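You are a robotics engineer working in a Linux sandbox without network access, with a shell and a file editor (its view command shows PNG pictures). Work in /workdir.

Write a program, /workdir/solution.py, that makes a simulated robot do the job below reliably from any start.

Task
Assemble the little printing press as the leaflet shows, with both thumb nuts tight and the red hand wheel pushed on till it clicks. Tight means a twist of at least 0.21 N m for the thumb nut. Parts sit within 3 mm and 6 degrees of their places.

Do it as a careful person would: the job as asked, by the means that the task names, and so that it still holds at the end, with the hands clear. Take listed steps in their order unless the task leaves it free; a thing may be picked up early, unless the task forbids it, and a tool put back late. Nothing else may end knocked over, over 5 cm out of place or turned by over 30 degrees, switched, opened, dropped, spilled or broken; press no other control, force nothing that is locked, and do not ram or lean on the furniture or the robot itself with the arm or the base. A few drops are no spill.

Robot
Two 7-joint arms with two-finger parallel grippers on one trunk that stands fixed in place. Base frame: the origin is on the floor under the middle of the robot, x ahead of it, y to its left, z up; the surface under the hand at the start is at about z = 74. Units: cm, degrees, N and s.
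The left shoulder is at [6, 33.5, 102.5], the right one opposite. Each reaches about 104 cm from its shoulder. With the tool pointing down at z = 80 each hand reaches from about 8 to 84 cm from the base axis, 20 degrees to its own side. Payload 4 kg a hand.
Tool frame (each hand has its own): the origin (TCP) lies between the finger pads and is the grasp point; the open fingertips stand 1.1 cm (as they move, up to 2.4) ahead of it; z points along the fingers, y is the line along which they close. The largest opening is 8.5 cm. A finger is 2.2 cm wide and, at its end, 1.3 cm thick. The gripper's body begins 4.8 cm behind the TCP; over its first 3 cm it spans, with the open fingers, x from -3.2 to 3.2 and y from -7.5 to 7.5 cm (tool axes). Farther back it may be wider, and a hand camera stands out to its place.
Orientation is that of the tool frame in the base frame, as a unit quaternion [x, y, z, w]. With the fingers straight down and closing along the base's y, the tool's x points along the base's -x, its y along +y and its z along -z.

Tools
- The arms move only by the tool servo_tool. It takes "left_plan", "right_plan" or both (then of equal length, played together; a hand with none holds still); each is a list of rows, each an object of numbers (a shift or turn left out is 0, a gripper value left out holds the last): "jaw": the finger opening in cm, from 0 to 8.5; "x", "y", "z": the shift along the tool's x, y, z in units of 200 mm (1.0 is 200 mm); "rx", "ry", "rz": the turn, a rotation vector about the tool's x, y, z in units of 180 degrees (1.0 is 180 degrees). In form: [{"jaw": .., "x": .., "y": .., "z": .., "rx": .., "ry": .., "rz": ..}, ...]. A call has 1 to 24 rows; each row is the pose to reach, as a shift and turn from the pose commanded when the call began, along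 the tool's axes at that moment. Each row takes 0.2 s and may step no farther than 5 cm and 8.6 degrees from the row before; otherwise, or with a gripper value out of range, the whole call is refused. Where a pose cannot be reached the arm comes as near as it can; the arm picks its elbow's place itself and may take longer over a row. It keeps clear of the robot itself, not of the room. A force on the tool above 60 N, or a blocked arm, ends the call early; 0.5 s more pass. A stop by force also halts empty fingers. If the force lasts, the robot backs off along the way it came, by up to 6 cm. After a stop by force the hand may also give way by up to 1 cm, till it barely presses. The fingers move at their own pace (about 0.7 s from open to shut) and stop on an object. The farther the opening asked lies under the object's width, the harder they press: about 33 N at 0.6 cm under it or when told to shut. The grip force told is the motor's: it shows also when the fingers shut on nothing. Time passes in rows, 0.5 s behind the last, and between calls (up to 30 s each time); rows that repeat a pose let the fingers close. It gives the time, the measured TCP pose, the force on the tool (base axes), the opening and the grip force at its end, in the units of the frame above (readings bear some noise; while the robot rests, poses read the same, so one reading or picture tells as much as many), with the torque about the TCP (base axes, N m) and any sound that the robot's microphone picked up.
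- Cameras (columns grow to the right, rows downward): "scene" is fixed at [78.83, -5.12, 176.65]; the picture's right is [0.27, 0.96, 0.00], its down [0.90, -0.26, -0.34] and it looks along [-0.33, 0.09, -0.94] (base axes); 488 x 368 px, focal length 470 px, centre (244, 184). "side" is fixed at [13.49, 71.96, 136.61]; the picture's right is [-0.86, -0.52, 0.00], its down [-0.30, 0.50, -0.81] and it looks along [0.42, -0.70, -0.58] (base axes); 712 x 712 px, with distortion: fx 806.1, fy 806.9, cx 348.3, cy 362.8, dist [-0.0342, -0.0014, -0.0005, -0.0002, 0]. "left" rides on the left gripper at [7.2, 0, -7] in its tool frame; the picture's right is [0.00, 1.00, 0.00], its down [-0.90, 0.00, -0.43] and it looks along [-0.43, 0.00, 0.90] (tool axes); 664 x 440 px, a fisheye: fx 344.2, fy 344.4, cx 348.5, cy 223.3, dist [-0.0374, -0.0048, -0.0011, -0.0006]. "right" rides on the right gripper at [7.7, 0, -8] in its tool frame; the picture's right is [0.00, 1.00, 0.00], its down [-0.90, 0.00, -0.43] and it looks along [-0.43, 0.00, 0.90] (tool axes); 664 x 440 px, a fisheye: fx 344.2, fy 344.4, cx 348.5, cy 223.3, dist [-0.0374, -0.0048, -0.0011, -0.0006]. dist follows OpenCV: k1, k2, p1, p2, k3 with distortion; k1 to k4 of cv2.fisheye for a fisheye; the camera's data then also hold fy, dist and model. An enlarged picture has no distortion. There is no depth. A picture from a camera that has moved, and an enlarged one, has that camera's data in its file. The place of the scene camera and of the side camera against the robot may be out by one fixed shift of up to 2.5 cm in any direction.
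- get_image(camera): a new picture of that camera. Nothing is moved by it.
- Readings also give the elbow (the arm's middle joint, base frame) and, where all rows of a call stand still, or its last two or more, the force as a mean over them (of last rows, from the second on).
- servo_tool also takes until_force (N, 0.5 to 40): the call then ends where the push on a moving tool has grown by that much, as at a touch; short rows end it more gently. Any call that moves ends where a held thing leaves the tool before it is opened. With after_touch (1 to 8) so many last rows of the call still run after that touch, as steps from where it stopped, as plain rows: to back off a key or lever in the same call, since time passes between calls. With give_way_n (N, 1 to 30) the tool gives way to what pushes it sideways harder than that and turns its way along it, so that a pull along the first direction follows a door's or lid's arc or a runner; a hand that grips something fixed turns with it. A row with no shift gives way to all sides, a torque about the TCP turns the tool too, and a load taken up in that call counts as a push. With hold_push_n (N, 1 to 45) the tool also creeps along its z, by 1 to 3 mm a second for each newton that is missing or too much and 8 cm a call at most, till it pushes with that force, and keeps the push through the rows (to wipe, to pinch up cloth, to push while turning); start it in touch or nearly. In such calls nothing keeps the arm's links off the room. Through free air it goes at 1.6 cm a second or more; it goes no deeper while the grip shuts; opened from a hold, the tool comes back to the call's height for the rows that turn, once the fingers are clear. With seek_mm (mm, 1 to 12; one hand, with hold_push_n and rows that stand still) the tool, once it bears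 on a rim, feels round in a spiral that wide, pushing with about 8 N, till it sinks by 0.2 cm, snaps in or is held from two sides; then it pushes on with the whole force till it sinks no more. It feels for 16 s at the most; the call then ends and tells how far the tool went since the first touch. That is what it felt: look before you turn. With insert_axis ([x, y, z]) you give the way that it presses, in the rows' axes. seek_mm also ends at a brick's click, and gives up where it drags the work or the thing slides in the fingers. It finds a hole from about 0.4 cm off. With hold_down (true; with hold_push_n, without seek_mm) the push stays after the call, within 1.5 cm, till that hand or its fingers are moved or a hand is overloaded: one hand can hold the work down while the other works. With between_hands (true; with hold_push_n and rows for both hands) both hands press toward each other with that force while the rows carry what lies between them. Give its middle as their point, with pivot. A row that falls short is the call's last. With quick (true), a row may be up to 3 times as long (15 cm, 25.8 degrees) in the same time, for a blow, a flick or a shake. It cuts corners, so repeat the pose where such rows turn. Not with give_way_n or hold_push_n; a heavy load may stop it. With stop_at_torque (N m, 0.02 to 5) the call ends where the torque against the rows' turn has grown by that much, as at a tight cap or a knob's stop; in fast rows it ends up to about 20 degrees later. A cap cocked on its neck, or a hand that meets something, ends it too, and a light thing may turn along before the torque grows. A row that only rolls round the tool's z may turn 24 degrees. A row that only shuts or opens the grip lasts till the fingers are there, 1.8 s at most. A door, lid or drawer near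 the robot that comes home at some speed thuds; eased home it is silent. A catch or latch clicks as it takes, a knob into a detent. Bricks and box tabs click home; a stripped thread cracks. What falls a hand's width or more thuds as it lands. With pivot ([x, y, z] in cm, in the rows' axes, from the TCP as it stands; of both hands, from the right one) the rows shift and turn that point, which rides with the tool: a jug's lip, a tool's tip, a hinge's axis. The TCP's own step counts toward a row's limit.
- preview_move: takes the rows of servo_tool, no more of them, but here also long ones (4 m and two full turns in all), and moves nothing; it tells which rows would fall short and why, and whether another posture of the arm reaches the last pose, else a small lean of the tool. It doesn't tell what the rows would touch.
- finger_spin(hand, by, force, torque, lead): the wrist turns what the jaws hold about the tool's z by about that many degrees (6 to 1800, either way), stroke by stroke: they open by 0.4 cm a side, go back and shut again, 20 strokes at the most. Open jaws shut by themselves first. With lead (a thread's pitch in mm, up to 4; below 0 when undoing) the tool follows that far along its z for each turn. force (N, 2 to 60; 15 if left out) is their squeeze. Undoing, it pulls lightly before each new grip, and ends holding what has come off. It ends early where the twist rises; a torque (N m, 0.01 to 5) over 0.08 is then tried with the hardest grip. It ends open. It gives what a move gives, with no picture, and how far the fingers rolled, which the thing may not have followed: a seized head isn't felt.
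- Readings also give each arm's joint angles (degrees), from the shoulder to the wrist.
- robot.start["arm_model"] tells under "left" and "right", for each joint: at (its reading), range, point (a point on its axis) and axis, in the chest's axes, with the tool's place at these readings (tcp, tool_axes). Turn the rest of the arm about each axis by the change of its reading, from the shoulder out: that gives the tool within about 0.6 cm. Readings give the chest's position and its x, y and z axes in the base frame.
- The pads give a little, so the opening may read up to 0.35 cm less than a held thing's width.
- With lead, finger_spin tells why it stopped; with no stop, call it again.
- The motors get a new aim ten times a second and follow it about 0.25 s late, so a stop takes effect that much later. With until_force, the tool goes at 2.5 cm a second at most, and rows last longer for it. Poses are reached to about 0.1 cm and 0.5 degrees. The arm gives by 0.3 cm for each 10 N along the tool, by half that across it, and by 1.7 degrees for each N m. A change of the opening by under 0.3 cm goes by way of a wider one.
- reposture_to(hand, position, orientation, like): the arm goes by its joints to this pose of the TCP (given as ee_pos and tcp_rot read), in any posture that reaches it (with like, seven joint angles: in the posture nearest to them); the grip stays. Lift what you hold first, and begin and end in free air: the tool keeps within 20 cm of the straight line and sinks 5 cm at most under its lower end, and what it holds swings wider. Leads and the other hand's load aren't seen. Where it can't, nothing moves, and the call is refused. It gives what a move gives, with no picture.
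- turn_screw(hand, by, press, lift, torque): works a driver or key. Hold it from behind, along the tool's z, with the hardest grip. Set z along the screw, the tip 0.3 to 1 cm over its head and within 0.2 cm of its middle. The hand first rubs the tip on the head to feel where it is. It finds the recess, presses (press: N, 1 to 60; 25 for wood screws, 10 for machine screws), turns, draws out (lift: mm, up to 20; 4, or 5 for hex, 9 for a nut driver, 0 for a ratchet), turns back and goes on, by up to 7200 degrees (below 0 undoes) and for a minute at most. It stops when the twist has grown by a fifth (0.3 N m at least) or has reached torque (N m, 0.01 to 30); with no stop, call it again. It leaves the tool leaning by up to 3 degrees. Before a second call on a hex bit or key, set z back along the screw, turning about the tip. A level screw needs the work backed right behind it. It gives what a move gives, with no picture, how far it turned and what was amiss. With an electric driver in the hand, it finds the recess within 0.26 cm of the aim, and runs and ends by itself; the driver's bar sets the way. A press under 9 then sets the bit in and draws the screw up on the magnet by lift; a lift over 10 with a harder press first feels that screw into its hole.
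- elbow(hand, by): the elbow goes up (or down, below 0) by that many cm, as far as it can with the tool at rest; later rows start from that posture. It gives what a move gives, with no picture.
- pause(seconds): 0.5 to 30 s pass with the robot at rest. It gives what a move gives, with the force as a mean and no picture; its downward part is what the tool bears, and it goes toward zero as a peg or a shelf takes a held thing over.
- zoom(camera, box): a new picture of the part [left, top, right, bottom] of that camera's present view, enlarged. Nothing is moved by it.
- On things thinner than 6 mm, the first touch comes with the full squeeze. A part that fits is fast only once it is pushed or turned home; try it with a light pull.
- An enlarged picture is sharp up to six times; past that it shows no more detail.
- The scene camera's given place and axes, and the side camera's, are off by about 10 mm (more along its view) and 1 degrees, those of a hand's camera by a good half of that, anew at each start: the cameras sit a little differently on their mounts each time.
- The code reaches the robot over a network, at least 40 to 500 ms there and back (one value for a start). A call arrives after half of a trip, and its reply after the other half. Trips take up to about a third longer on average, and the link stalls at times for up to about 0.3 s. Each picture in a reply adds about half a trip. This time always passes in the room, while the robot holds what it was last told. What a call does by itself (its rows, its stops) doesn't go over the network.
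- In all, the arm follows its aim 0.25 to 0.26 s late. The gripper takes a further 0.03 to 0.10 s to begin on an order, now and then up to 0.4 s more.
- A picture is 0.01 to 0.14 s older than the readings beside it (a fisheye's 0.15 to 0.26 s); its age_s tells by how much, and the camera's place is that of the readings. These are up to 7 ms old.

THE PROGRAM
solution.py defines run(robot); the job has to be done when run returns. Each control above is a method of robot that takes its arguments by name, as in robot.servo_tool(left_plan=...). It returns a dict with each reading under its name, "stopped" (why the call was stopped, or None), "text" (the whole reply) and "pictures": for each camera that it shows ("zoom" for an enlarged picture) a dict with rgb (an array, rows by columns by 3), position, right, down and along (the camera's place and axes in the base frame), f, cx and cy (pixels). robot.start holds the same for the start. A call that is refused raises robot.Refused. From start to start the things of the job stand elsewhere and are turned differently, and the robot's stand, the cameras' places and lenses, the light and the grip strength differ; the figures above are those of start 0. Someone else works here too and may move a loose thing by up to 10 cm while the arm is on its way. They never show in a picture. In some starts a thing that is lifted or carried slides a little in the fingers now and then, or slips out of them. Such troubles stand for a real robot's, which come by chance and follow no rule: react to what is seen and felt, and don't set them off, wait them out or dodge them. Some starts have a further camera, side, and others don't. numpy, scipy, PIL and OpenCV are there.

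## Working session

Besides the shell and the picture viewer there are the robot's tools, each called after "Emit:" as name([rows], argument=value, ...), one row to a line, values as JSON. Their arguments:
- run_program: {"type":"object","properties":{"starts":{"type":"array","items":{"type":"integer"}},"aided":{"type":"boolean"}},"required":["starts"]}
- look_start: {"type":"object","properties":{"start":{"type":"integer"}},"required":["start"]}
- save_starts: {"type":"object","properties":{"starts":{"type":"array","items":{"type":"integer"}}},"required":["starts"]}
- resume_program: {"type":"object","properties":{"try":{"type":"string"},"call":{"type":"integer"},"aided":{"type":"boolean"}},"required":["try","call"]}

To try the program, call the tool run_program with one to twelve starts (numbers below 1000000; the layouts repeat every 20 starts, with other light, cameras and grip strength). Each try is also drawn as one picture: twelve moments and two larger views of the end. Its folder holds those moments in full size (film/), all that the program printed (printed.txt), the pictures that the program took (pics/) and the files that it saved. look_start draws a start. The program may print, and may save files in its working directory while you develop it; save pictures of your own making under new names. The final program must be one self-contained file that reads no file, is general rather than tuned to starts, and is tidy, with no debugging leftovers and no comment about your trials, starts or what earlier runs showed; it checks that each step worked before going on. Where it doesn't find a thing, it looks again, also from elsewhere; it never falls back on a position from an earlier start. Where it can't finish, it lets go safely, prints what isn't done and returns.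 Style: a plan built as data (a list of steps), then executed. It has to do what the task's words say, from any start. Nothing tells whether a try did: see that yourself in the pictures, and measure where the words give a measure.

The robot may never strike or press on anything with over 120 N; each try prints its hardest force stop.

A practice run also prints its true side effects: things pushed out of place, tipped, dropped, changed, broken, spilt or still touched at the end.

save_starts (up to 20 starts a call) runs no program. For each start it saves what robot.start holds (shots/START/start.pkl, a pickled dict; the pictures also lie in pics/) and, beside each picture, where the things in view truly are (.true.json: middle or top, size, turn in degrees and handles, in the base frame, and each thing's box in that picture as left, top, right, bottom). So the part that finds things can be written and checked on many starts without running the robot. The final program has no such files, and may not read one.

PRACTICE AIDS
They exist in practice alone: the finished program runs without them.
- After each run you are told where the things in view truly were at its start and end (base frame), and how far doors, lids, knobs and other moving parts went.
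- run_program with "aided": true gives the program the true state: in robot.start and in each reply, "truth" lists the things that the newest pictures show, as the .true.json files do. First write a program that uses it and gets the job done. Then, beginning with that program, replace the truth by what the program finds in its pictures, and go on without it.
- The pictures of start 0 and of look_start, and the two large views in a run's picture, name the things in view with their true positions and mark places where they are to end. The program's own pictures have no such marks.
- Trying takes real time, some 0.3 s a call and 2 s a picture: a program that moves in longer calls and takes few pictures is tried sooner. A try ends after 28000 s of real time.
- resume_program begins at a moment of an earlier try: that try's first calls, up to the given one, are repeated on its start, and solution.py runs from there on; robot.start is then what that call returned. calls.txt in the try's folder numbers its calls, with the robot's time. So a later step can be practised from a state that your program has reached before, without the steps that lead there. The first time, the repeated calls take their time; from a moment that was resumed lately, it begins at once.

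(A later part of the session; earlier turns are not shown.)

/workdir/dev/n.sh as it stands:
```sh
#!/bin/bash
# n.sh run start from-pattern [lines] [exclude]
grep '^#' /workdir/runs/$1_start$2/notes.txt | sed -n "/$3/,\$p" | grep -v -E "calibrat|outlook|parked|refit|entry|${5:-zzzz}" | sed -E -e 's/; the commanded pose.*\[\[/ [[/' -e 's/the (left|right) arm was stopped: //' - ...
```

Emit:
run_program(starts=[255,254,264,265,266,267,268,269,270,271,272,273])

```text
start 255: the program ran to its end; ended at 1019 s after 587 calls; force stops 0; side effects: none; picture: runs/032_start255/film.png
truly, at the start (base frame, cm): steel roller middle [43.2, 17.0, 76.6], turned -90.0 degrees; rubber roller middle [42.0, -17.0, 76.8], turned -90.0 degrees; press bed middle [59.7, 27.7, 75.1], turned -17.0 degrees; fern printing block middle [53.2, 36.6, 75.3], turned 79.0 degrees; brass bearing middle [57.5, 9.4, 75.4], turned -28.0 degrees; brass bearing middle [47.7, -21.8, 75.4], turned -170.0 degrees; top plate middle [62.7, -28.3, 75.1], turned 14.0 degrees; thumb nut middle [41.1, 36.9, 75.4], turned 0.0 degrees; thumb nut middle [34.7, -6.4, 75.4], turned -71.0 degrees; red hand wheel middle [39.6, -24.9, 77.9], turned -90.0 degrees; hand press frame middle [45.2, 0.0, 80.8], turned -90.0 degrees; beige project board middle [49.2, 0.0, 75.4], turned -90.0 degrees; printing press leaflet middle [76.2, 0.0, 87.3], turned -90.0 degrees
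truly, at the end (base frame, cm): steel roller middle [45.2, 0.1, 77.3], turned -90.0 degrees; rubber roller middle [42.0, -17.0, 76.8], turned -90.0 degrees; press bed middle [45.2, 0.0, 79.3], turned -90.0 degrees; fern printing block middle [53.2, 36.6, 75.3], turned 79.0 degrees; brass bearing middle [57.5, 9.4, 75.4], turned -28.0 degrees; brass bearing middle [47.7, -21.8, 75.4], turned -170.0 degrees; top plate middle [62.7, -28.3, 75.1], turned 14.0 degrees; thumb nut middle [41.1, 36.9, 75.4], turned 0.0 degrees; thumb nut middle [34.7, -6.4, 75.4], turned -71.0 degrees; red hand wheel middle [39.6, -24.9, 77.9], turned -90.0 degrees
Trying again to lay the bed on the steel roller: injected drop.
Trying again to lay the bed on the steel roller: the press bed was laid down to be taken anew.
Trying again to lay the bed on the steel roller: the press bed was laid down to be taken anew.
Trying again to lay the bed on the steel roller: injected drop.
Trying again to lay the bed on the steel roller: the left arm was stopped: stopped in row 5 (left hand): the held thing left the tool; the commanded pose is now the measured one.
Trying again to lay the bed on the steel roller: injected drop.
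Trying again to lay the bed on the steel roller: the press bed was laid down to be taken anew.
Trying again to lay the bed on the steel roller: injected drop.
Trying again to lay the bed on the steel roller: the press bed cannot be made out in the fingers.
Trying again to lay the bed on the steel roller: the press bed was laid down to be taken anew.
Trying again to lay the bed on the steel roller: the press bed was laid down to be taken anew.
done lay the bed on the steel roller
calls 586 real 1707 cpu 248
peak MB 338

start 254: the program ran to its end; ended at 940 s after 490 calls; force stops 0; side effects: none; picture: runs/032_start254/film.png
truly, at the start (base frame, cm): steel roller middle [48.2, 17.0, 76.6], turned -90.0 degrees; rubber roller middle [47.0, -17.0, 76.8], turned -90.0 degrees; press bed middle [46.0, 39.0, 75.1], turned 59.0 degrees; fern printing block middle [57.1, 23.0, 75.3], turned -84.0 degrees; brass bearing middle [57.0, 34.7, 75.4], turned 36.0 degrees; brass bearing middle [56.4, -25.4, 75.4], turned -105.0 degrees; top plate middle [64.3, -12.3, 75.1], turned -152.0 degrees; thumb nut middle [59.5, 4.1, 75.4], turned -62.0 degrees; thumb nut middle [46.0, -40.0, 75.1], turned -16.0 degrees; red hand wheel middle [44.6, -24.9, 77.9], turned -90.0 degrees; hand press frame middle [50.2, 0.0, 80.8], turned -90.0 degrees; beige project board middle [54.2, 0.0, 75.4], turned -90.0 degrees
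truly, at the end (base frame, cm): steel roller middle [48.2, 17.0, 76.6], turned -90.0 degrees; rubber roller middle [49.1, 0.0, 82.2], turned -90.0 degrees; press bed middle [46.0, 39.0, 75.1], turned 59.0 degrees; fern printing block middle [57.1, 23.0, 75.3], turned -84.0 degrees; brass bearing middle [57.0, 34.7, 75.4], turned 36.0 degrees; brass bearing middle [56.4, -25.4, 75.4], turned -105.0 degrees; top plate middle [50.2, 0.0, 84.9], turned 91.0 degrees; thumb nut middle [60.0, 4.4, 75.4], turned -64.0 degrees; thumb nut middle [46.0, -40.0, 75.1], turned -16.0 degrees; red hand wheel middle [44.6, -24.9, 77.9], turned -90.0 degrees
Trying again to set the top plate on the studs: injected drop.
Trying again to set the top plate on the studs: the top plate was laid down to be taken anew.
Trying again to set the top plate on the studs: injected drop.
Trying again to set the top plate on the studs: the top plate was laid down to be taken anew.
Trying again to set the top plate on the studs: injected drop.
Trying again to set the top plate on the studs: the top plate has moved.
Trying again to set the top plate on the studs: the top plate cannot be made out in the fingers.
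Trying again to set the top plate on the studs: the top plate was laid down to be taken anew.
Trying again to set the top plate on the studs: the top plate was laid down to be taken anew.
Trying again to set the top plate on the studs: injected drop.
done set the top plate on the studs
calls 489 real 1400 cpu 137
peak MB 340

start 264: the program ran to its end; ended at 1477 s after 679 calls; force stops 0; side effects: none; picture: runs/032_start264/film.png
truly, at the start (base frame, cm): steel roller middle [38.2, 17.0, 76.6], turned -90.0 degrees; rubber roller middle [37.0, -17.0, 76.8], turned -90.0 degrees; press bed middle [48.5, 35.0, 75.1], turned -104.0 degrees; fern printing block middle [56.0, 13.0, 75.3], turned -179.0 degrees; brass bearing middle [30.5, 4.9, 75.4], turned -147.0 degrees; brass bearing middle [38.1, -34.6, 75.4], turned -171.0 degrees; top plate middle [48.5, -37.8, 75.1], turned -171.0 degrees; thumb nut middle [64.1, 28.9, 74.8], turned -108.0 degrees; thumb nut middle [48.1, -17.7, 75.4], turned 101.0 degrees; red hand wheel middle [34.6, -24.9, 77.9], turned -90.0 degrees; hand press frame middle [40.2, 0.0, 80.8], turned -90.0 degrees; beige project board middle [44.2, 0.0, 75.4], turned -90.0 degrees; printing press leaflet middle [71.7, -0.1, 87.3], turned -89.0 degrees
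truly, at the end (base frame, cm): steel roller middle [40.2, 0.0, 77.3], turned -90.0 degrees; rubber roller middle [37.0, -16.9, 76.8], turned -90.0 degrees; press bed middle [40.1, 0.0, 79.3], turned -90.0 degrees; fern printing block middle [56.0, 13.0, 75.3], turned -179.0 degrees; brass bearing middle [30.5, 4.9, 75.4], turned -147.0 degrees; brass bearing middle [38.1, -34.6, 75.4], turned -171.0 degrees; top plate middle [48.5, -37.8, 75.1], turned -171.0 degrees; thumb nut middle [64.1, 28.9, 74.8], turned -108.0 degrees; thumb nut middle [48.4, -17.8, 75.4], turned 97.0 degrees; red hand wheel middle [34.6, -25.0, 77.9], turned -90.0 degrees
Trying again to lay the bed on the steel roller: injected drop.
Trying again to lay the bed on the steel roller: injected drop.
Trying again to lay the bed on the steel roller: injected drop.
Trying again to lay the bed on the steel roller: the fingers did not close on the press bed.
Trying again to lay the bed on the steel roller: injected drop.
Trying again to lay the bed on the steel roller: the right arm was stopped: stopped in row 6 (right hand): the force on the tool changed by as much as was asked; the commanded pose now lies on the row's line, as far along as the tool got.
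Trying again to lay the bed on the steel roller: the press bed cannot be made out in the fingers.
Trying again to lay the bed on the steel roller: the press bed was laid down to be taken anew.
Trying again to lay the bed on the steel roller: the press bed was laid down to be taken anew.
done lay the bed on the steel roller
calls 678 real 2143 cpu 355
peak MB 337

start 265: the program ran to its end; ended at 696 s after 462 calls; force stops 0; side effects: none; picture: runs/032_start265/film.png
truly, at the start (base frame, cm): steel roller middle [48.2, 17.0, 76.6], turned -90.0 degrees; rubber roller middle [47.0, -17.0, 76.8], turned -90.0 degrees; press bed middle [67.0, 34.9, 75.1], turned 73.0 degrees; fern printing block middle [40.2, 7.0, 75.3], turned -110.0 degrees; brass bearing middle [41.6, 32.1, 75.4], turned -125.0 degrees; brass bearing middle [48.8, -24.0, 75.4], turned -34.0 degrees; top plate middle [62.1, -6.5, 75.1], turned 9.0 degrees; thumb nut middle [68.0, 18.5, 75.4], turned 121.0 degrees; thumb nut middle [62.6, -31.2, 75.4], turned 124.0 degrees; red hand wheel middle [44.6, -24.9, 77.9], turned -90.0 degrees; hand press frame middle [50.2, 0.0, 80.8], turned -90.0 degrees; beige project board middle [54.2, 0.0, 75.4], turned -90.0 degrees; printing press leaflet middle [81.2, 0.0, 87.3], turned -90.0 degrees
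truly, at the end (base frame, cm): steel roller middle [48.2, 17.0, 76.6], turned -90.0 degrees; rubber roller middle [48.9, 0.0, 82.2], turned -90.0 degrees; press bed middle [67.0, 34.9, 75.1], turned 73.0 degrees; fern printing block middle [40.2, 7.0, 75.3], turned -110.0 degrees; brass bearing middle [41.6, 32.1, 75.4], turned -125.0 degrees; brass bearing middle [48.8, -24.0, 75.4], turned -34.0 degrees; top plate middle [50.1, 0.0, 84.9], turned 90.0 degrees; thumb nut middle [68.0, 18.5, 75.4], turned 121.0 degrees; thumb nut middle [62.6, -31.2, 75.4], turned 124.0 degrees; red hand wheel middle [44.6, -24.9, 77.9], turned -90.0 degrees
Trying again to set the top plate on the studs: injected drop.
Trying again to set the top plate on the studs: the top plate was laid down to be taken anew.
Trying again to set the top plate on the studs: injected drop.
Trying again to set the top plate on the studs: the top plate has moved.
Trying again to set the top plate on the studs: injected drop.
Trying again to set the top plate on the studs: the top plate does not come away.
Trying again to set the top plate on the studs: the top plate was laid down to be taken anew.
Trying again to set the top plate on the studs: injected drop.
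done set the top plate on the studs
calls 461 real 1188 cpu 120
peak MB 344

start 266: the program ran to its end; ended at 912 s after 474 calls; force stops 0; side effects: none; picture: runs/032_start266/film.png
truly, at the start (base frame, cm): steel roller middle [38.2, 17.0, 76.6], turned -90.0 degrees; rubber roller middle [37.0, -17.0, 76.8], turned -90.0 degrees; press bed middle [55.6, 34.9, 75.1], turned 17.0 degrees; fern printing block middle [29.3, 27.8, 75.3], turned 160.0 degrees; brass bearing middle [49.3, 6.7, 75.4], turned -142.0 degrees; brass bearing middle [33.4, -32.8, 75.4], turned -154.0 degrees; top plate middle [55.7, -10.2, 75.1], turned 169.0 degrees; thumb nut middle [34.0, 34.0, 75.4], turned -29.0 degrees; thumb nut middle [46.8, -34.4, 75.4], turned -156.0 degrees; red hand wheel middle [34.6, -25.0, 77.9], turned -90.0 degrees; printing press leaflet middle [71.8, -1.6, 87.3], turned -91.0 degrees; hand press frame middle [40.2, 0.0, 80.8], turned -90.0 degrees; beige project board middle [44.2, 0.0, 75.4], turned -90.0 degrees
truly, at the end (base frame, cm): steel roller middle [38.2, 17.0, 76.6], turned -90.0 degrees; rubber roller middle [39.0, 0.0, 82.2], turned -90.0 degrees; press bed middle [55.6, 34.9, 75.1], turned 17.0 degrees; fern printing block middle [29.3, 27.8, 75.3], turned 160.0 degrees; brass bearing middle [49.3, 6.7, 75.4], turned -142.0 degrees; brass bearing middle [33.4, -32.8, 75.4], turned -154.0 degrees; top plate middle [40.3, 0.0, 84.9], turned 90.0 degrees; thumb nut middle [34.0, 34.0, 75.4], turned -29.0 degrees; thumb nut middle [46.8, -34.4, 75.4], turned -156.0 degrees; red hand wheel middle [34.6, -25.0, 77.9], turned -90.0 degrees
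Trying again to set the top plate on the studs: injected drop.
Trying again to set the top plate on the studs: the fingers did not close on the top plate.
Trying again to set the top plate on the studs: injected drop.
Trying again to set the top plate on the studs: the top plate cannot be made out in the fingers.
Trying again to set the top plate on the studs: the top plate was laid down to be taken anew.
Trying again to set the top plate on the studs: the top plate was laid down to be taken anew.
Trying again to set the top plate on the studs: injected drop.
Trying again to set the top plate on the studs: injected drop.
Trying again to set the top plate on the studs: the top plate cannot be made out in the fingers.
Trying again to set the top plate on the studs: the top plate was laid down to be taken anew.
Trying again to set the top plate on the studs: the top plate was laid down to be taken anew.
done set the top plate on the studs
calls 473 real 1442 cpu 150
peak MB 339

start 267: the program ran to its end; ended at 788 s after 476 calls; force stops 0; side effects: none; picture: runs/032_start267/film.png
truly, at the start (base frame, cm): steel roller middle [33.2, 12.0, 76.6], turned -90.0 degrees; rubber roller middle [32.0, -22.0, 76.8], turned -90.0 degrees; press bed middle [49.1, 29.2, 75.1], turned 85.0 degrees; fern printing block middle [25.9, 20.4, 75.3], turned -54.0 degrees; brass bearing middle [28.0, 33.1, 75.4], turned 52.0 degrees; brass bearing middle [28.8, -35.7, 75.4], turned -13.0 degrees; top plate middle [48.0, -18.4, 75.1], turned -100.0 degrees; thumb nut middle [52.8, -2.4, 75.4], turned 137.0 degrees; thumb nut middle [41.9, -35.6, 75.4], turned -63.0 degrees; red hand wheel middle [29.6, -30.0, 77.9], turned -90.0 degrees; printing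 press leaflet middle [66.2, -5.0, 87.3], turned -90.0 degrees; hand press frame middle [35.2, -5.0, 80.8], turned -90.0 degrees; beige project board middle [39.2, -5.0, 75.4], turned -90.0 degrees
truly, at the end (base frame, cm): steel roller middle [33.2, 12.0, 76.6], turned -90.0 degrees; rubber roller middle [34.0, -5.0, 82.2], turned -90.0 degrees; press bed middle [49.1, 29.2, 75.1], turned 85.0 degrees; fern printing block middle [25.9, 20.4, 75.3], turned -54.0 degrees; brass bearing middle [28.0, 33.1, 75.4], turned 52.0 degrees; brass bearing middle [28.8, -35.7, 75.4], turned -13.0 degrees; top plate middle [35.1, -4.9, 84.9], turned -90.0 degrees; thumb nut middle [53.0, -2.2, 75.4], turned 119.0 degrees; thumb nut middle [41.9, -35.6, 75.4], turned -63.0 degrees; red hand wheel middle [29.6, -30.0, 77.9], turned -90.0 degrees
Trying again to set the top plate on the studs: the top plate has moved.
Trying again to set the top plate on the studs: injected drop.
Trying again to set the top plate on the studs: injected drop.
Trying again to set the top plate on the studs: injected drop.
Trying again to set the top plate on the studs: the top plate was laid down to be taken anew.
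Trying again to set the top plate on the studs: injected drop.
Trying again to set the top plate on the studs: the top plate cannot be made out in the fingers.
Trying again to set the top plate on the studs: the top plate was laid down to be taken anew.
Trying again to set the top plate on the studs: the top plate was laid down to be taken anew.
done set the top plate on the studs
calls 475 real 1359 cpu 151
peak MB 335

start 268: the program ran to its end; ended at 799 s after 446 calls; force stops 0; side effects: none; picture: runs/032_start268/film.png
truly, at the start (base frame, cm): steel roller middle [38.2, 22.0, 76.6], turned -90.0 degrees; rubber roller middle [37.0, -12.0, 76.8], turned -90.0 degrees; press bed middle [53.6, 34.4, 75.1], turned -61.0 degrees; fern printing block middle [30.7, 12.7, 75.3], turned 8.0 degrees; brass bearing middle [41.6, 41.9, 75.4], turned -153.0 degrees; brass bearing middle [27.4, -25.0, 75.0], turned -97.0 degrees; top plate middle [53.6, 4.3, 75.1], turned -133.0 degrees; thumb nut middle [27.3, 33.5, 75.1], turned 5.0 degrees; thumb nut middle [29.4, 3.5, 75.4], turned 46.0 degrees; red hand wheel middle [34.6, -20.0, 77.9], turned -90.0 degrees; hand press frame middle [40.2, 5.0, 80.8], turned -90.0 degrees; beige project board middle [44.2, 5.0, 75.4], turned -90.0 degrees; printing press leaflet middle [71.7, 5.3, 87.3], turned -91.0 degrees
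truly, at the end (base frame, cm): steel roller middle [38.2, 22.0, 76.6], turned -90.0 degrees; rubber roller middle [38.9, 5.0, 82.2], turned -90.0 degrees; press bed middle [53.6, 34.4, 75.1], turned -61.0 degrees; fern printing block middle [30.7, 12.7, 75.3], turned 8.0 degrees; brass bearing middle [41.6, 41.9, 75.4], turned -153.0 degrees; brass bearing middle [27.4, -25.0, 75.0], turned -96.0 degrees; top plate middle [40.2, 5.0, 84.9], turned -90.0 degrees; thumb nut middle [27.3, 33.5, 75.1], turned 5.0 degrees; thumb nut middle [29.4, 3.5, 75.4], turned 46.0 degrees; red hand wheel middle [34.6, -20.0, 77.9], turned -90.0 degrees; red t-shirt middle [41.2, -70.0, 74.2]
Trying again to set the top plate on the studs: the left arm was stopped: stopped in row 13 (left hand): the held thing left the tool; the commanded pose is now the measured one.
Trying again to set the top plate on the studs: the top plate was laid down to be taken anew.
Trying again to set the top plate on the studs: injected drop.
Trying again to set the top plate on the studs: injected drop.
Trying again to set the top plate on the studs: injected drop.
done set the top plate on the studs
calls 445 real 1455 cpu 207
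peak MB 339

start 269: the program ran to its end; ended at 927 s after 470 calls; force stops 0; side effects: none; picture: runs/032_start269/film.png
truly, at the start (base frame, cm): steel roller middle [43.2, 22.0, 76.6], turned -90.0 degrees; rubber roller middle [42.0, -12.0, 76.8], turned -90.0 degrees; press bed middle [60.2, 29.0, 75.1], turned -90.0 degrees; fern printing block middle [37.2, 33.1, 75.3], turned 83.0 degrees; brass bearing middle [66.2, 31.9, 75.0], turned -62.0 degrees; brass bearing middle [56.5, -3.8, 75.4], turned 119.0 degrees; top plate middle [59.8, -21.1, 75.1], turned 150.0 degrees; thumb nut middle [51.1, 41.5, 75.4], turned -128.0 degrees; thumb nut middle [40.7, -32.8, 75.4], turned -104.0 degrees; red hand wheel middle [39.6, -20.0, 77.9], turned -90.0 degrees; hand press frame middle [45.2, 5.0, 80.8], turned -90.0 degrees; beige project board middle [49.2, 5.0, 75.4], turned -90.0 degrees; printing press leaflet middle [76.2, 5.0, 87.3], turned -90.0 degrees
truly, at the end (base frame, cm): steel roller middle [43.1, 22.0, 76.6], turned -90.0 degrees; rubber roller middle [44.0, 4.8, 82.2], turned -89.0 degrees; press bed middle [60.2, 29.0, 75.1], turned -90.0 degrees; fern printing block middle [37.2, 33.1, 75.3], turned 82.0 degrees; brass bearing middle [66.2, 31.9, 75.0], turned -62.0 degrees; brass bearing middle [56.9, -4.4, 75.4], turned 57.0 degrees; top plate middle [45.1, 4.8, 84.9], turned -89.0 degrees; thumb nut middle [51.1, 41.5, 75.4], turned -129.0 degrees; thumb nut middle [40.5, -32.8, 75.4], turned -104.0 degrees; red hand wheel middle [39.5, -19.9, 77.9], turned -90.0 degrees
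Trying again to set the top plate on the studs: the right arm was stopped: stopped in row 8 (right hand): the held thing left the tool; the commanded pose is now the measured one.
Trying again to set the top plate on the studs: injected drop.
Trying again to set the top plate on the studs: the top plate cannot be made out in the fingers.
Trying again to set the top plate on the studs: the top plate was laid down to be taken anew.
Trying again to set the top plate on the studs: the top plate was laid down to be taken anew.
Trying again to set the top plate on the studs: injected drop.
Trying again to set the top plate on the studs: injected drop.
Trying again to set the top plate on the studs: the top plate does not come away.
Trying again to set the top plate on the studs: the top plate was laid down to be taken anew.
done set the top plate on the studs
calls 469 real 1470 cpu 194
peak MB 341

start 270: the program ran to its end; ended at 912 s after 441 calls; force stops 0; side effects: none; picture: runs/032_start270/film.png
truly, at the start (base frame, cm): steel roller middle [43.2, 22.0, 76.6], turned -90.0 degrees; rubber roller middle [42.0, -12.0, 76.8], turned -90.0 degrees; press bed middle [58.1, 26.4, 75.1], turned -57.0 degrees; fern printing block middle [46.0, 41.1, 75.3], turned -11.0 degrees; brass bearing middle [34.6, 16.1, 75.4], turned -44.0 degrees; brass bearing middle [58.5, -6.7, 75.4], turned -179.0 degrees; top plate middle [52.4, -21.3, 75.1], turned 102.0 degrees; thumb nut middle [52.4, 42.2, 75.4], turned 22.0 degrees; thumb nut middle [36.7, -30.1, 75.4], turned -39.0 degrees; red hand wheel middle [39.6, -19.9, 77.9], turned -90.0 degrees; hand press frame middle [45.2, 5.0, 80.8], turned -90.0 degrees; beige project board middle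 [49.2, 5.0, 75.4], turned -90.0 degrees; printing press leaflet middle [76.2, 5.0, 87.3], turned -90.0 degrees
truly, at the end (base frame, cm): steel roller middle [43.5, 21.9, 76.6], turned -89.0 degrees; rubber roller middle [44.5, 5.0, 82.2], turned -89.0 degrees; press bed middle [58.4, 26.5, 75.1], turned -56.0 degrees; fern printing block middle [46.1, 41.1, 75.3], turned -10.0 degrees; brass bearing middle [35.0, 16.0, 75.4], turned -43.0 degrees; brass bearing middle [59.1, -6.6, 75.4], turned -178.0 degrees; top plate middle [45.8, 5.0, 84.9], turned -89.0 degrees; thumb nut middle [52.5, 42.3, 75.4], turned 22.0 degrees; thumb nut middle [37.6, -30.2, 75.4], turned -38.0 degrees; red hand wheel middle [40.3, -20.0, 77.9], turned -89.0 degrees
Trying again to set the top plate on the studs: injected drop.
Trying again to set the top plate on the studs: injected drop.
Trying again to set the top plate on the studs: injected drop.
Trying again to set the top plate on the studs: injected drop.
Trying again to set the top plate on the studs: the top plate does not come away.
Trying again to set the top plate on the studs: the top plate was laid down to be taken anew.
Trying again to set the top plate on the studs: the top plate has moved.
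Trying again to set the top plate on the studs: the right arm was stopped: stopped in row 22 (right hand): the held thing left the tool; the commanded pose is now the measured one.
done set the top plate on the studs
calls 440 real 1378 cpu 159
peak MB 342

start 271: the program ran to its end; ended at 947 s after 537 calls; force stops 0; side effects: none; picture: runs/032_start271/film.png
truly, at the start (base frame, cm): steel roller middle [43.2, 22.0, 76.6], turned -90.0 degrees; rubber roller middle [42.0, -12.0, 76.8], turned -90.0 degrees; press bed middle [60.2, 29.0, 75.1], turned -90.0 degrees; fern printing block middle [49.1, 31.1, 75.3], turned 142.0 degrees; brass bearing middle [51.3, 39.3, 75.4], turned -3.0 degrees; brass bearing middle [52.7, -7.3, 75.4], turned -46.0 degrees; top plate middle [50.4, -21.6, 75.1], turned 147.0 degrees; thumb nut middle [56.8, 15.1, 75.4], turned -89.0 degrees; thumb nut middle [47.7, -34.9, 74.9], turned 99.0 degrees; red hand wheel middle [39.6, -20.0, 77.9], turned -90.0 degrees; hand press frame middle [45.2, 5.0, 80.8], turned -90.0 degrees; beige project board middle [49.2, 5.0, 75.4], turned -90.0 degrees; printing press leaflet middle [76.2, 5.0, 87.3], turned -90.0 degrees
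truly, at the end (base frame, cm): steel roller middle [45.2, 5.0, 77.3], turned -90.0 degrees; rubber roller middle [42.0, -12.1, 76.8], turned -90.0 degrees; press bed middle [45.2, 5.0, 79.3], turned -90.0 degrees; fern printing block middle [49.1, 31.1, 75.3], turned 142.0 degrees; brass bearing middle [51.3, 39.3, 75.4], turned -4.0 degrees; brass bearing middle [52.7, -7.3, 75.4], turned -46.0 degrees; top plate middle [50.4, -21.6, 75.1], turned 147.0 degrees; thumb nut middle [56.8, 15.1, 75.4], turned -89.0 degrees; thumb nut middle [47.7, -34.9, 74.9], turned 99.0 degrees; red hand wheel middle [39.6, -20.0, 77.9], turned -90.0 degrees
truly, parts that move: door lever turns from 0 (shut) to 40 (open) degrees: -0 at the start, -0 to -0 on the way, -0 at the end
Trying again to lay the bed on the steel roller: injected drop.
Trying again to lay the bed on the steel roller: the press bed has moved.
Trying again to lay the bed on the steel roller: the press bed has moved.
Trying again to lay the bed on the steel roller: the press bed has moved.
Trying again to lay the bed on the steel roller: the press bed has moved.
Trying again to lay the bed on the steel roller: the press bed has moved.
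Trying again to lay the bed on the steel roller: the press bed was laid down to be taken anew.
Trying again to lay the bed on the steel roller: the press bed was laid down to be taken anew.
Trying again to lay the bed on the steel roller: the press bed was laid down to be taken anew.
Trying again to lay the bed on the steel roller: injected drop.
Trying again to lay the bed on the steel roller: injected drop.
Trying again to lay the bed on the steel roller: injected drop.
done lay the bed on the steel roller
calls 536 real 1599 cpu 195
peak MB 340

start 272: the program ran to its end; ended at 793 s after 384 calls; force stops 0; side effects: none; picture: runs/032_start272/film.png
truly, at the start (base frame, cm): steel roller middle [43.2, 22.0, 76.6], turned -90.0 degrees; rubber roller middle [42.0, -12.0, 76.8], turned -90.0 degrees; press bed middle [54.8, 31.4, 75.1], turned -90.0 degrees; fern printing block middle [33.7, 20.6, 75.3], turned 25.0 degrees; brass bearing middle [63.9, 24.0, 75.4], turned 135.0 degrees; brass bearing middle [50.9, -9.6, 75.4], turned -110.0 degrees; top plate middle [57.6, -24.1, 75.1], turned 155.0 degrees; thumb nut middle [58.0, 14.7, 75.4], turned 49.0 degrees; thumb nut middle [43.1, -34.8, 75.2], turned 150.0 degrees; red hand wheel middle [39.6, -20.0, 77.9], turned -90.0 degrees; hand press frame middle [45.2, 5.0, 80.8], turned -90.0 degrees; beige project board middle [49.2, 5.0, 75.4], turned -90.0 degrees; printing press leaflet middle [76.4, -0.1, 87.3], turned -91.0 degrees
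truly, at the end (base frame, cm): steel roller middle [43.2, 22.0, 76.6], turned -90.0 degrees; rubber roller middle [44.0, 5.0, 82.2], turned -90.0 degrees; press bed middle [54.8, 31.4, 75.1], turned -89.0 degrees; fern printing block middle [33.7, 20.6, 75.3], turned 26.0 degrees; brass bearing middle [63.9, 24.0, 75.4], turned 135.0 degrees; brass bearing middle [50.9, -9.6, 75.4], turned -109.0 degrees; top plate middle [45.2, 5.1, 84.9], turned 90.0 degrees; thumb nut middle [58.0, 14.7, 75.4], turned 49.0 degrees; thumb nut middle [43.1, -34.8, 75.1], turned 151.0 degrees; red hand wheel middle [39.6, -20.0, 77.9], turned -90.0 degrees
Trying again to set the top plate on the studs: injected drop.
Trying again to set the top plate on the studs: the top plate cannot be made out in the fingers.
Trying again to set the top plate on the studs: the top plate was laid down to be taken anew.
Trying again to set the top plate on the studs: the top plate was laid down to be taken anew.
Trying again to set the top plate on the studs: injected drop.
Trying again to set the top plate on the studs: injected drop.
Trying again to set the top plate on the studs: injected drop.
done set the top plate on the studs
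calls 383 real 1236 cpu 128
peak MB 334

start 273: the program ran to its end; ended at 731 s after 433 calls; force stops 0; side effects: none; picture: runs/032_start273/film.png
truly, at the start (base frame, cm): steel roller middle [38.2, 12.0, 76.6], turned -90.0 degrees; rubber roller middle [37.0, -22.0, 76.8], turned -90.0 degrees; press bed middle [46.2, 26.6, 75.1], turned -56.0 degrees; fern printing block middle [56.8, -0.7, 75.3], turned -6.0 degrees; brass bearing middle [56.6, 5.3, 75.4], turned 150.0 degrees; brass bearing middle [51.5, -34.1, 75.4], turned -20.0 degrees; top plate middle [55.3, -11.3, 75.1], turned -165.0 degrees; thumb nut middle [50.0, 5.7, 75.4], turned -10.0 degrees; thumb nut middle [54.5, -28.4, 75.4], turned -77.0 degrees; red hand wheel middle [34.6, -30.0, 77.9], turned -90.0 degrees; hand press frame middle [40.2, -5.0, 80.8], turned -90.0 degrees; beige project board middle [44.2, -5.0, 75.4], turned -90.0 degrees; printing press leaflet middle [71.6, -3.2, 87.3], turned -90.0 degrees
truly, at the end (base frame, cm): steel roller middle [40.3, -5.0, 77.3], turned -90.0 degrees; rubber roller middle [37.0, -22.0, 76.8], turned -90.0 degrees; press bed middle [40.2, -5.0, 79.3], turned -90.0 degrees; fern printing block middle [56.8, -0.7, 75.3], turned -6.0 degrees; brass bearing middle [56.6, 5.3, 75.4], turned 150.0 degrees; brass bearing middle [51.5, -34.1, 75.4], turned -20.0 degrees; top plate middle [55.3, -11.3, 75.1], turned -165.0 degrees; thumb nut middle [50.0, 5.7, 75.4], turned -10.0 degrees; thumb nut middle [54.5, -28.4, 75.4], turned -77.0 degrees; red hand wheel middle [34.6, -30.0, 77.9], turned -90.0 degrees
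Trying again to lay the bed on the steel roller: injected drop.
Trying again to lay the bed on the steel roller: the press bed was laid down to be taken anew.
Trying again to lay the bed on the steel roller: the press bed has moved.
Trying again to lay the bed on the steel roller: the left arm was stopped: stopped in row 1 (left hand): the held thing left the tool; the commanded pose is now the measured one.
Trying again to lay the bed on the steel roller: the left arm was stopped: stopped in row 1 (left hand): the held thing left the tool; the commanded pose is now the measured one.
Trying again to lay the bed on the steel roller: injected drop.
Trying again to lay the bed on the steel roller: the press bed has slipped out of the fingers.
Trying again to lay the bed on the steel roller: injected drop.
done lay the bed on the steel roller
calls 432 real 1244 cpu 163
peak MB 334
```

```bash
cd /workdir; ls; ls dev; cp -r src dev/src_v10; dev/n.sh 032 271 INJECTED 60 | cut -c1-200 | head -120
```

```text
dev
pics
runs
shots
solution.py
src
start0
build.sh
clean_logs.py
collect.py
core.py
dump_hand.py
ed.py
exp1.py
exp2.py
exp3.py
expb.py
fitbear.py
fitframe.py
fitparts.py
hook.py
lib0.py
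lib1.py
lint.py
logs.py
mont.py
n.sh
pics.py
resume.py
shapefit.py
solution_clean_022.py
solution_clean_030.py
src_v4
src_v5
src_v6
src_v7
src_v8
src_v9
stats.py
t_bed.py
t_flip.py
t_grasp.py
t_hand.py
t_ident.py
t_inhand.py
t_lean.py
t_light.py
t_rank.py
t_rank2.py
t_reg.py
t_reg2.py
t_right.py
vis.py
x_lean.py
#127 231s INJECTED [42.59 0.99 81.12]
#127 231s SETBACK injected drop [[40.66 6.46 88.95]]
#138 240s frame found 1.5 [0.04 -0.04 -0] 0.13 0.8
#142 257s   change [59.59 28.46 75.49] 2735
#142 257s   change [45.19 3.86 78.92] 2322
#151 266s examined press bed [45.19 3.86 78.92] [44.82 3.97 80.99] 13.18 90 0.69 left
#151 266s grasps 0 []
#151 266s grasps 341 [78.15 78.15 78.15 78.15 78.4 79.4 79.4 79.4]
#151 266s grasp left [46.66 -3.9 83.53] -76.82 15 1.1 2.5 False 78.15
#158 282s again [0 -0 0] 0.05
#159 282s SETBACK the press bed has moved [[46.91 -4.91 87.45]]
#164 297s   change [59.59 28.46 75.49] 2729
#164 297s   change [45.19 3.86 78.92] 2322
#172 305s examined press bed [45.19 3.86 78.92] [44.81 3.97 81.15] 13.13 90 0.76 left
#172 305s grasps 0 []
#172 305s grasps 303 [74.45 74.45 75.7 75.7 76.15 76.15 77.4 78.15]
#172 305s grasp left [46.52 -3.34 81.57] -77 15 1.14 2.54 False 74.45
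#176 320s again [0 0 0] 0.15
#177 320s SETBACK the press bed has moved [[46.72 -4.37 85.44]]
#182 335s   change [59.59 28.46 75.49] 2726
#182 335s   change [45.19 3.86 78.92] 2328
#192 345s examined press bed [45.19 3.86 78.92] [44.81 3.98 81.11] 13.13 90 0.75 left
#192 345s grasps 0 []
#192 345s grasps 277 [76.15 76.15 78.15 78.15 78.4 79.25 79.25 79.4]
#192 345s grasp right [46.19 -1.96 81.42] -77 45 1.14 2.54 False 76.15
#198 365s again [0 -0.01 -0] 0.2
#199 365s SETBACK the press bed has moved [[46.85 -4.7 84.31]]
#204 374s   change [59.59 28.46 75.49] 2740
#204 374s   change [44.89 5.06 79.58] 2358
#204 374s   change [45.19 16.76 75.49] 19
#212 382s examined press bed [44.89 5.06 79.58] [44.66 5.34 81.09] 13.34 90 0.72 left
#212 382s grasps 0 []
#212 382s grasps 326 [73.65 73.65 74.9 74.9 75.7 75.7 76.16 76.16]
#212 382s grasp left [46.02 -0.42 81.5] -77 15 1.21 2.61 False 73.65
#216 395s again [0 0.01 0.01] 0.05
#217 395s SETBACK the press bed has moved [[46.23 -1.4 85.46]]
#222 410s   change [59.59 28.46 75.49] 2733
#222 410s   change [44.89 5.36 79.55] 2381
#230 418s examined press bed [44.89 5.36 79.55] [44.41 5.16 80.83] -167.26 94.43 0.69 left
#230 418s grasps 0 []
#230 418s grasps 292 [78.15 78.15 78.26 78.26 79.48 79.48 80.72 80.72]
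#230 418s grasp left [46.48 -2.62 83.46] -77.12 14.96 1.1 2.5 False 78.15
#235 431s again [0 -0.01 0.01] 0.07
#236 431s SETBACK the press bed has moved [[47.04 -3.47 87.31]]
#241 446s   change [59.59 28.46 75.49] 2732
#241 446s   change [44.89 5.36 79.55] 2392
#249 455s examined press bed [44.89 5.36 79.55] [44.67 5.35 81.25] 13.33 90 0.85 left
#249 455s grasps 0 []
#249 455s grasps 287 [74.45 74.45 75.7 75.7 78.15 78.15 79.4 79.4]
#249 455s grasp left [42.94 12.66 81.67] -77 15 1.2 2.6 False 74.45
#254 469s again [0.06 0.04 0.34] 0.93
#257 474s shut [0.05 -0.02 0.02] 1.12 [-0.8 -0.2 0.4]
#260 477s in hand [-7.18 0.01 2.31] moved [0.02 0.02 0] [0.3 0.17 0.12] 0.86 1.07
#264 488s laid [43.15 37.05 78.62] 29.65 [0.01 0.02 0.83] 60.31 True
#266 490s SETBACK the press bed was laid down to be taken anew [[38.25 44.09 81.24]]
#276 500s examined press bed [43.15 37.05 78.62] [43.29 36.31 75.99] -161.45 162.48 0.85 left
#276 500s grasps 0 []
#276 500s grasps 5 [92.31 93.91 97.31 98.31 99.19]
#276 500s grasps 2332 [92.31 93.91 95.47 97.31 98.31 98.81 99.19 99.87]
#276 500s grasp left [43.29 36.31 76.83] -70 0 5.78 7.18 False 119.74
```

```bash
cd /workdir; grep -n "has moved" -B32 -A12 src/f_job.py | head -150
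```

```text
150-        for grips, asides, limit in ((part.grips, [0], 25), (every_grip, [0], 100),
151-                                     (every_grip, [0, -0.6, 0.6, -1.1, 1.1], np.inf)):
152-            grasps = [grasp for grip in grips for grasp in self.grasps(step, found, grip, asides, clutter)
153-                      if grasp.cost < limit]
154-            note("grasps", len(grasps), sorted(grasp.cost for grasp in grasps)[:8]) #DBG
155-            for grasp in sorted(grasps, key=lambda grasp: grasp.cost)[:200]:
156-                start, inside, width = grasp.tool @ shift(z=-4), inv(grasp.tool) @ found.pose, grasp.grip.width
157-                if not self.terrain.clears(apply(start, hand_points(grasp.opening)), 0.1, 0.1):
158-                    continue
159-                laden = np.r_[hand_points(width), apply(inside, part.shape.corners)]
160-                hovers = [self.before(step, step.entry + 1) @ seat @ inv(inside)
161-                          for seat in self.seatings(step, inside, width)]
162-                for way in self.ways(start):
163-                    onward = (self.way(way.arm, hover, (start, way.joints), laden) for hover in hovers)
164-                    if way.arm.room(way.arm.follow(way.joints, [grasp.tool])[1]) > JOINT_ROOM / 2 and \
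165-                            (not grasp.final or any(onward)):
166-                        yield way, grasp
167-
168-    def take(self, found, way, grasp):
169-        """Looks at a part once more from just before the grasp, and shuts the fingers on it."""
170-        part, arm, grip, start = found.part, way.arm, grasp.grip, grasp.tool @ shift(z=-4)
171-        note("grasp", arm.name, grasp.tool[:3, 3], heading(grasp.tool @ DOWN), tilt(-grasp.tool[:3, 2]), grip.width, grasp.opening, grasp.final, grasp.cost) #DBG
172-        self.tried.append(grasp.tool)
173-        self.go(way, grasp.opening)
174-        arm.settle(start, 0.12)
175-        view = arm.look(found.pose[:3, 3], part.shape.radius + 1, self.press)
176-        T = part.unrolled(fit(part.shape, found.pose, found.views + [view], (0.15, 0.08, 0.06), NO_TILTING), found.pose)
177-        note("again", (T - found.pose)[:3, 3], support(part.shape, T, [view])) #DBG
178-        if support(part.shape, T, [view], 0.08) < 0.35:
179-            self.lost = True
180-            self.forget(part, found.pose)
181-            self.recent.append(arm.look(settled=True))
182:            raise Setback(f"the {part.name} has moved")
183-        tool = T @ inv(found.pose) @ grasp.tool
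184-        try:
185-            arm.travel([route(arm.pose, tool @ shift(z=-1.2), 0.5)], until_force=5)
186-            arm.travel([route(arm.pose, tool, 0.25)], until_force=5)
187-            arm.set_jaw(0)
188-            note("shut", (inv(tool) @ arm.pose)[:3, 3], arm.gap, arm.reading("ft_force")) #DBG
189-            if not grip.holds_at(arm.gap):
190-                raise Setback(f"the fingers did not close on the {part.name}")
191-        except Setback:
192-            arm.set_jaw(grasp.opening)
193-            arm.move(start)
194-            raise
```

```bash
cd /workdir; dev/n.sh 032 271 "#15[1-9]" 30 | cut -c1-220; ls runs/032*/ | head; cat dev/n.sh
```

```text
#151 266s examined press bed [45.19 3.86 78.92] [44.82 3.97 80.99] 13.18 90 0.69 left
#151 266s grasps 0 []
#151 266s grasps 341 [78.15 78.15 78.15 78.15 78.4 79.4 79.4 79.4]
#151 266s grasp left [46.66 -3.9 83.53] -76.82 15 1.1 2.5 False 78.15
#158 282s again [0 -0 0] 0.05
#159 282s SETBACK the press bed has moved [[46.91 -4.91 87.45]]
#164 297s   change [59.59 28.46 75.49] 2729
#164 297s   change [45.19 3.86 78.92] 2322
#172 305s examined press bed [45.19 3.86 78.92] [44.81 3.97 81.15] 13.13 90 0.76 left
#172 305s grasps 0 []
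#172 305s grasps 303 [74.45 74.45 75.7 75.7 76.15 76.15 77.4 78.15]
#172 305s grasp left [46.52 -3.34 81.57] -77 15 1.14 2.54 False 74.45
#176 320s again [0 0 0] 0.15
#177 320s SETBACK the press bed has moved [[46.72 -4.37 85.44]]
#182 335s   change [59.59 28.46 75.49] 2726
#182 335s   change [45.19 3.86 78.92] 2328
#192 345s examined press bed [45.19 3.86 78.92] [44.81 3.98 81.11] 13.13 90 0.75 left
#192 345s grasps 0 []
#192 345s grasps 277 [76.15 76.15 78.15 78.15 78.4 79.25 79.25 79.4]
#192 345s grasp right [46.19 -1.96 81.42] -77 45 1.14 2.54 False 76.15
#198 365s again [0 -0.01 -0] 0.2
#199 365s SETBACK the press bed has moved [[46.85 -4.7 84.31]]
#204 374s   change [59.59 28.46 75.49] 2740
#204 374s   change [44.89 5.06 79.58] 2358
#204 374s   change [45.19 16.76 75.49] 19
#212 382s examined press bed [44.89 5.06 79.58] [44.66 5.34 81.09] 13.34 90 0.72 left
#212 382s grasps 0 []
#212 382s grasps 326 [73.65 73.65 74.9 74.9 75.7 75.7 76.16 76.16]
#212 382s grasp left [46.02 -0.42 81.5] -77 15 1.21 2.61 False 73.65
#216 395s again [0 0.01 0.01] 0.05
runs/032_start254/:
calls.txt
film
film.png
log.pkl
notes.txt
pics
printed.txt
solution.py

#!/bin/bash
# n.sh run start from-pattern [lines] [exclude]
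grep '^#' /workdir/runs/$1_start$2/notes.txt | sed -n "/$3/,\$p" | grep -v -E "calibrat|outlook|parked|refit|entry|${5:-zzzz}" | sed -E -e 's/; the commanded pose.*\[\[/ [[/' -e 's/the (left|right) arm was stopped: //' -e 's/ (left|right) \[[-0-9. ]*\]$/ \1/' | cut -c1-170 | head -${4:-30}
```

```bash
cd /workdir; cat dev/pics.py | head -40; ls runs/032_start271/pics | sed -n 1,200p | tr '\n' ' '
```

```text
# pics.py run start first last [kind] [cols] [size] : contact sheet of a try's pictures
import sys,glob,cv2,numpy as np,os,json
d=f'/workdir/runs/{sys.argv[1]}_start{sys.argv[2]}'; a,b=int(sys.argv[3]),int(sys.argv[4]); kind=sys.argv[5] if len(sys.argv)>5 else 'zoom'
cols=int(sys.argv[6]) if len(sys.argv)>6 else 8; S=int(sys.argv[7]) if len(sys.argv)>7 else 160
ims=[]
for f in sorted(glob.glob(d+'/pics/*.png')):
    n=os.path.basename(f)
    if a<=int(n.split('_')[0])<=b and any(k in n for k in kind.split(',')):
        im=cv2.imread(f); k=S/max(im.shape[:2]); im=cv2.resize(im,None,fx=k,fy=k,interpolation=cv2.INTER_AREA); t=np.zeros((S,S,3),np.uint8); t[:im.shape[0],:im.shape[1]]=im[:S,:S]
        cv2.putText(t,n[:-4],(2,12),0,.42,(0,0,0),3); cv2.putText(t,n[:-4],(2,12),0,.42,(0,255,255),1); ims.append(t)
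while len(ims)%cols: ims.append(np.zeros((S,S,3),np.uint8))
cv2.imwrite('/tmp/m.png',np.vstack([np.hstack(ims[i:i+cols]) for i in range(0,len(ims),cols)])); print(len(ims))
000_left.json 000_left.png 000_right.json 000_right.png 000_scene.json 000_scene.png 000_side.json 000_side.png 009_left.json 009_left.png 013_left.json 013_left.png 019_right.json 019_right.png 023_right.json 023_right.png 027_zoom.json 027_zoom.png 030_zoom.json 030_zoom.png 034_zoom.json 034_zoom.png 038_zoom.json 038_zoom.png 044_zoom.json 044_zoom.png 048_zoom.json 048_zoom.png 052_zoom.json 052_zoom.png 056_zoom.json 056_zoom.png 061_scene.json 061_scene.png 063_scene.json 063_scene.png 067_zoom.json 067_zoom.png 068_left.json 068_left.png 071_zoom.json 071_zoom.png 072_left.json 072_left.png 079_zoom.json 079_zoom.png 086_zoom.json 086_zoom.png 095_zoom.json 095_zoom.png 096_zoom.json 096_zoom.png 114_zoom.json 114_zoom.png 115_left.json 115_left.png 118_zoom.json 118_zoom.png 119_left.json 119_left.png 124_scene.json 124_scene.png 127_zoom.json 127_zoom.png 128_left.json 128_left.png 131_zoom.json 131_zoom.png 132_left.json 132_left.png 137_zoom.json 137_zoom.png 143_zoom.json 143_zoom.png 151_scene.json 151_scene.png 157_zoom.json 157_zoom.png 158_left.json 158_left.png 161_zoom.json 161_zoom.png 162_left.json 162_left.png 167_scene.json 167_scene.png 171_zoom.json 171_zoom.png 172_left.json 172_left.png 175_zoom.json 175_zoom.png 176_left.json 176_left.png 184_zoom.json 184_zoom.png 185_left.json 185_left.png 191_scene.json 191_scene.png 194_zoom.json 194_zoom.png 195_left.json 195_left.png 198_zoom.json 198_zoom.png 199_left.json 199_left.png 204_zoom.json 204_zoom.png 205_left.json 205_left.png 211_scene.json 211_scene.png 215_zoom.json 215_zoom.png 216_left.json 216_left.png 220_zoom.json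 220_zoom.png 221_left.json 221_left.png 228_zoom.json 228_zoom.png 229_right.json 229_right.png 235_scene.json 235_scene.png 238_zoom.json 238_zoom.png 239_left.json 239_left.png 242_zoom.json 242_zoom.png 243_left.json 243_left.png 248_zoom.json 248_zoom.png 249_left.json 249_left.png 254_scene.json 254_scene.png 257_zoom.json 257_zoom.png 258_left.json 258_left.png 261_zoom.json 261_zoom.png 262_left.json 262_left.png 267_zoom.json 267_zoom.png 268_left.json 268_left.png 274_scene.json 274_scene.png 277_zoom.json 277_zoom.png 278_left.json 278_left.png 281_zoom.json 281_zoom.png 282_left.json 282_left.png 287_zoom.json 287_zoom.png 294_zoom.json 294_zoom.png 306_zoom.json 306_zoom.png 307_left.json 307_left.png 310_zoom.json 310_zoom.png 311_left.json 311_left.png 319_zoom.json 319_zoom.png 325_zoom.json 325_zoom.png 337_zoom.json 337_zoom.png 338_left.json 338_left.png 341_zoom.json 341_zoom.png 342_left.json 342_left.png 348_zoom.json 348_zoom.png 355_zoom.json 355_zoom.png 365_zoom.json 365_zoom.png 366_left.json 366_left.png 370_zoom.json 370_zoom.png 371_left.json 371_left.png 
```

```bash
cd /workdir; python3 dev/pics.py 032 271 170 290 zoom 5 260
```

```text
20
```

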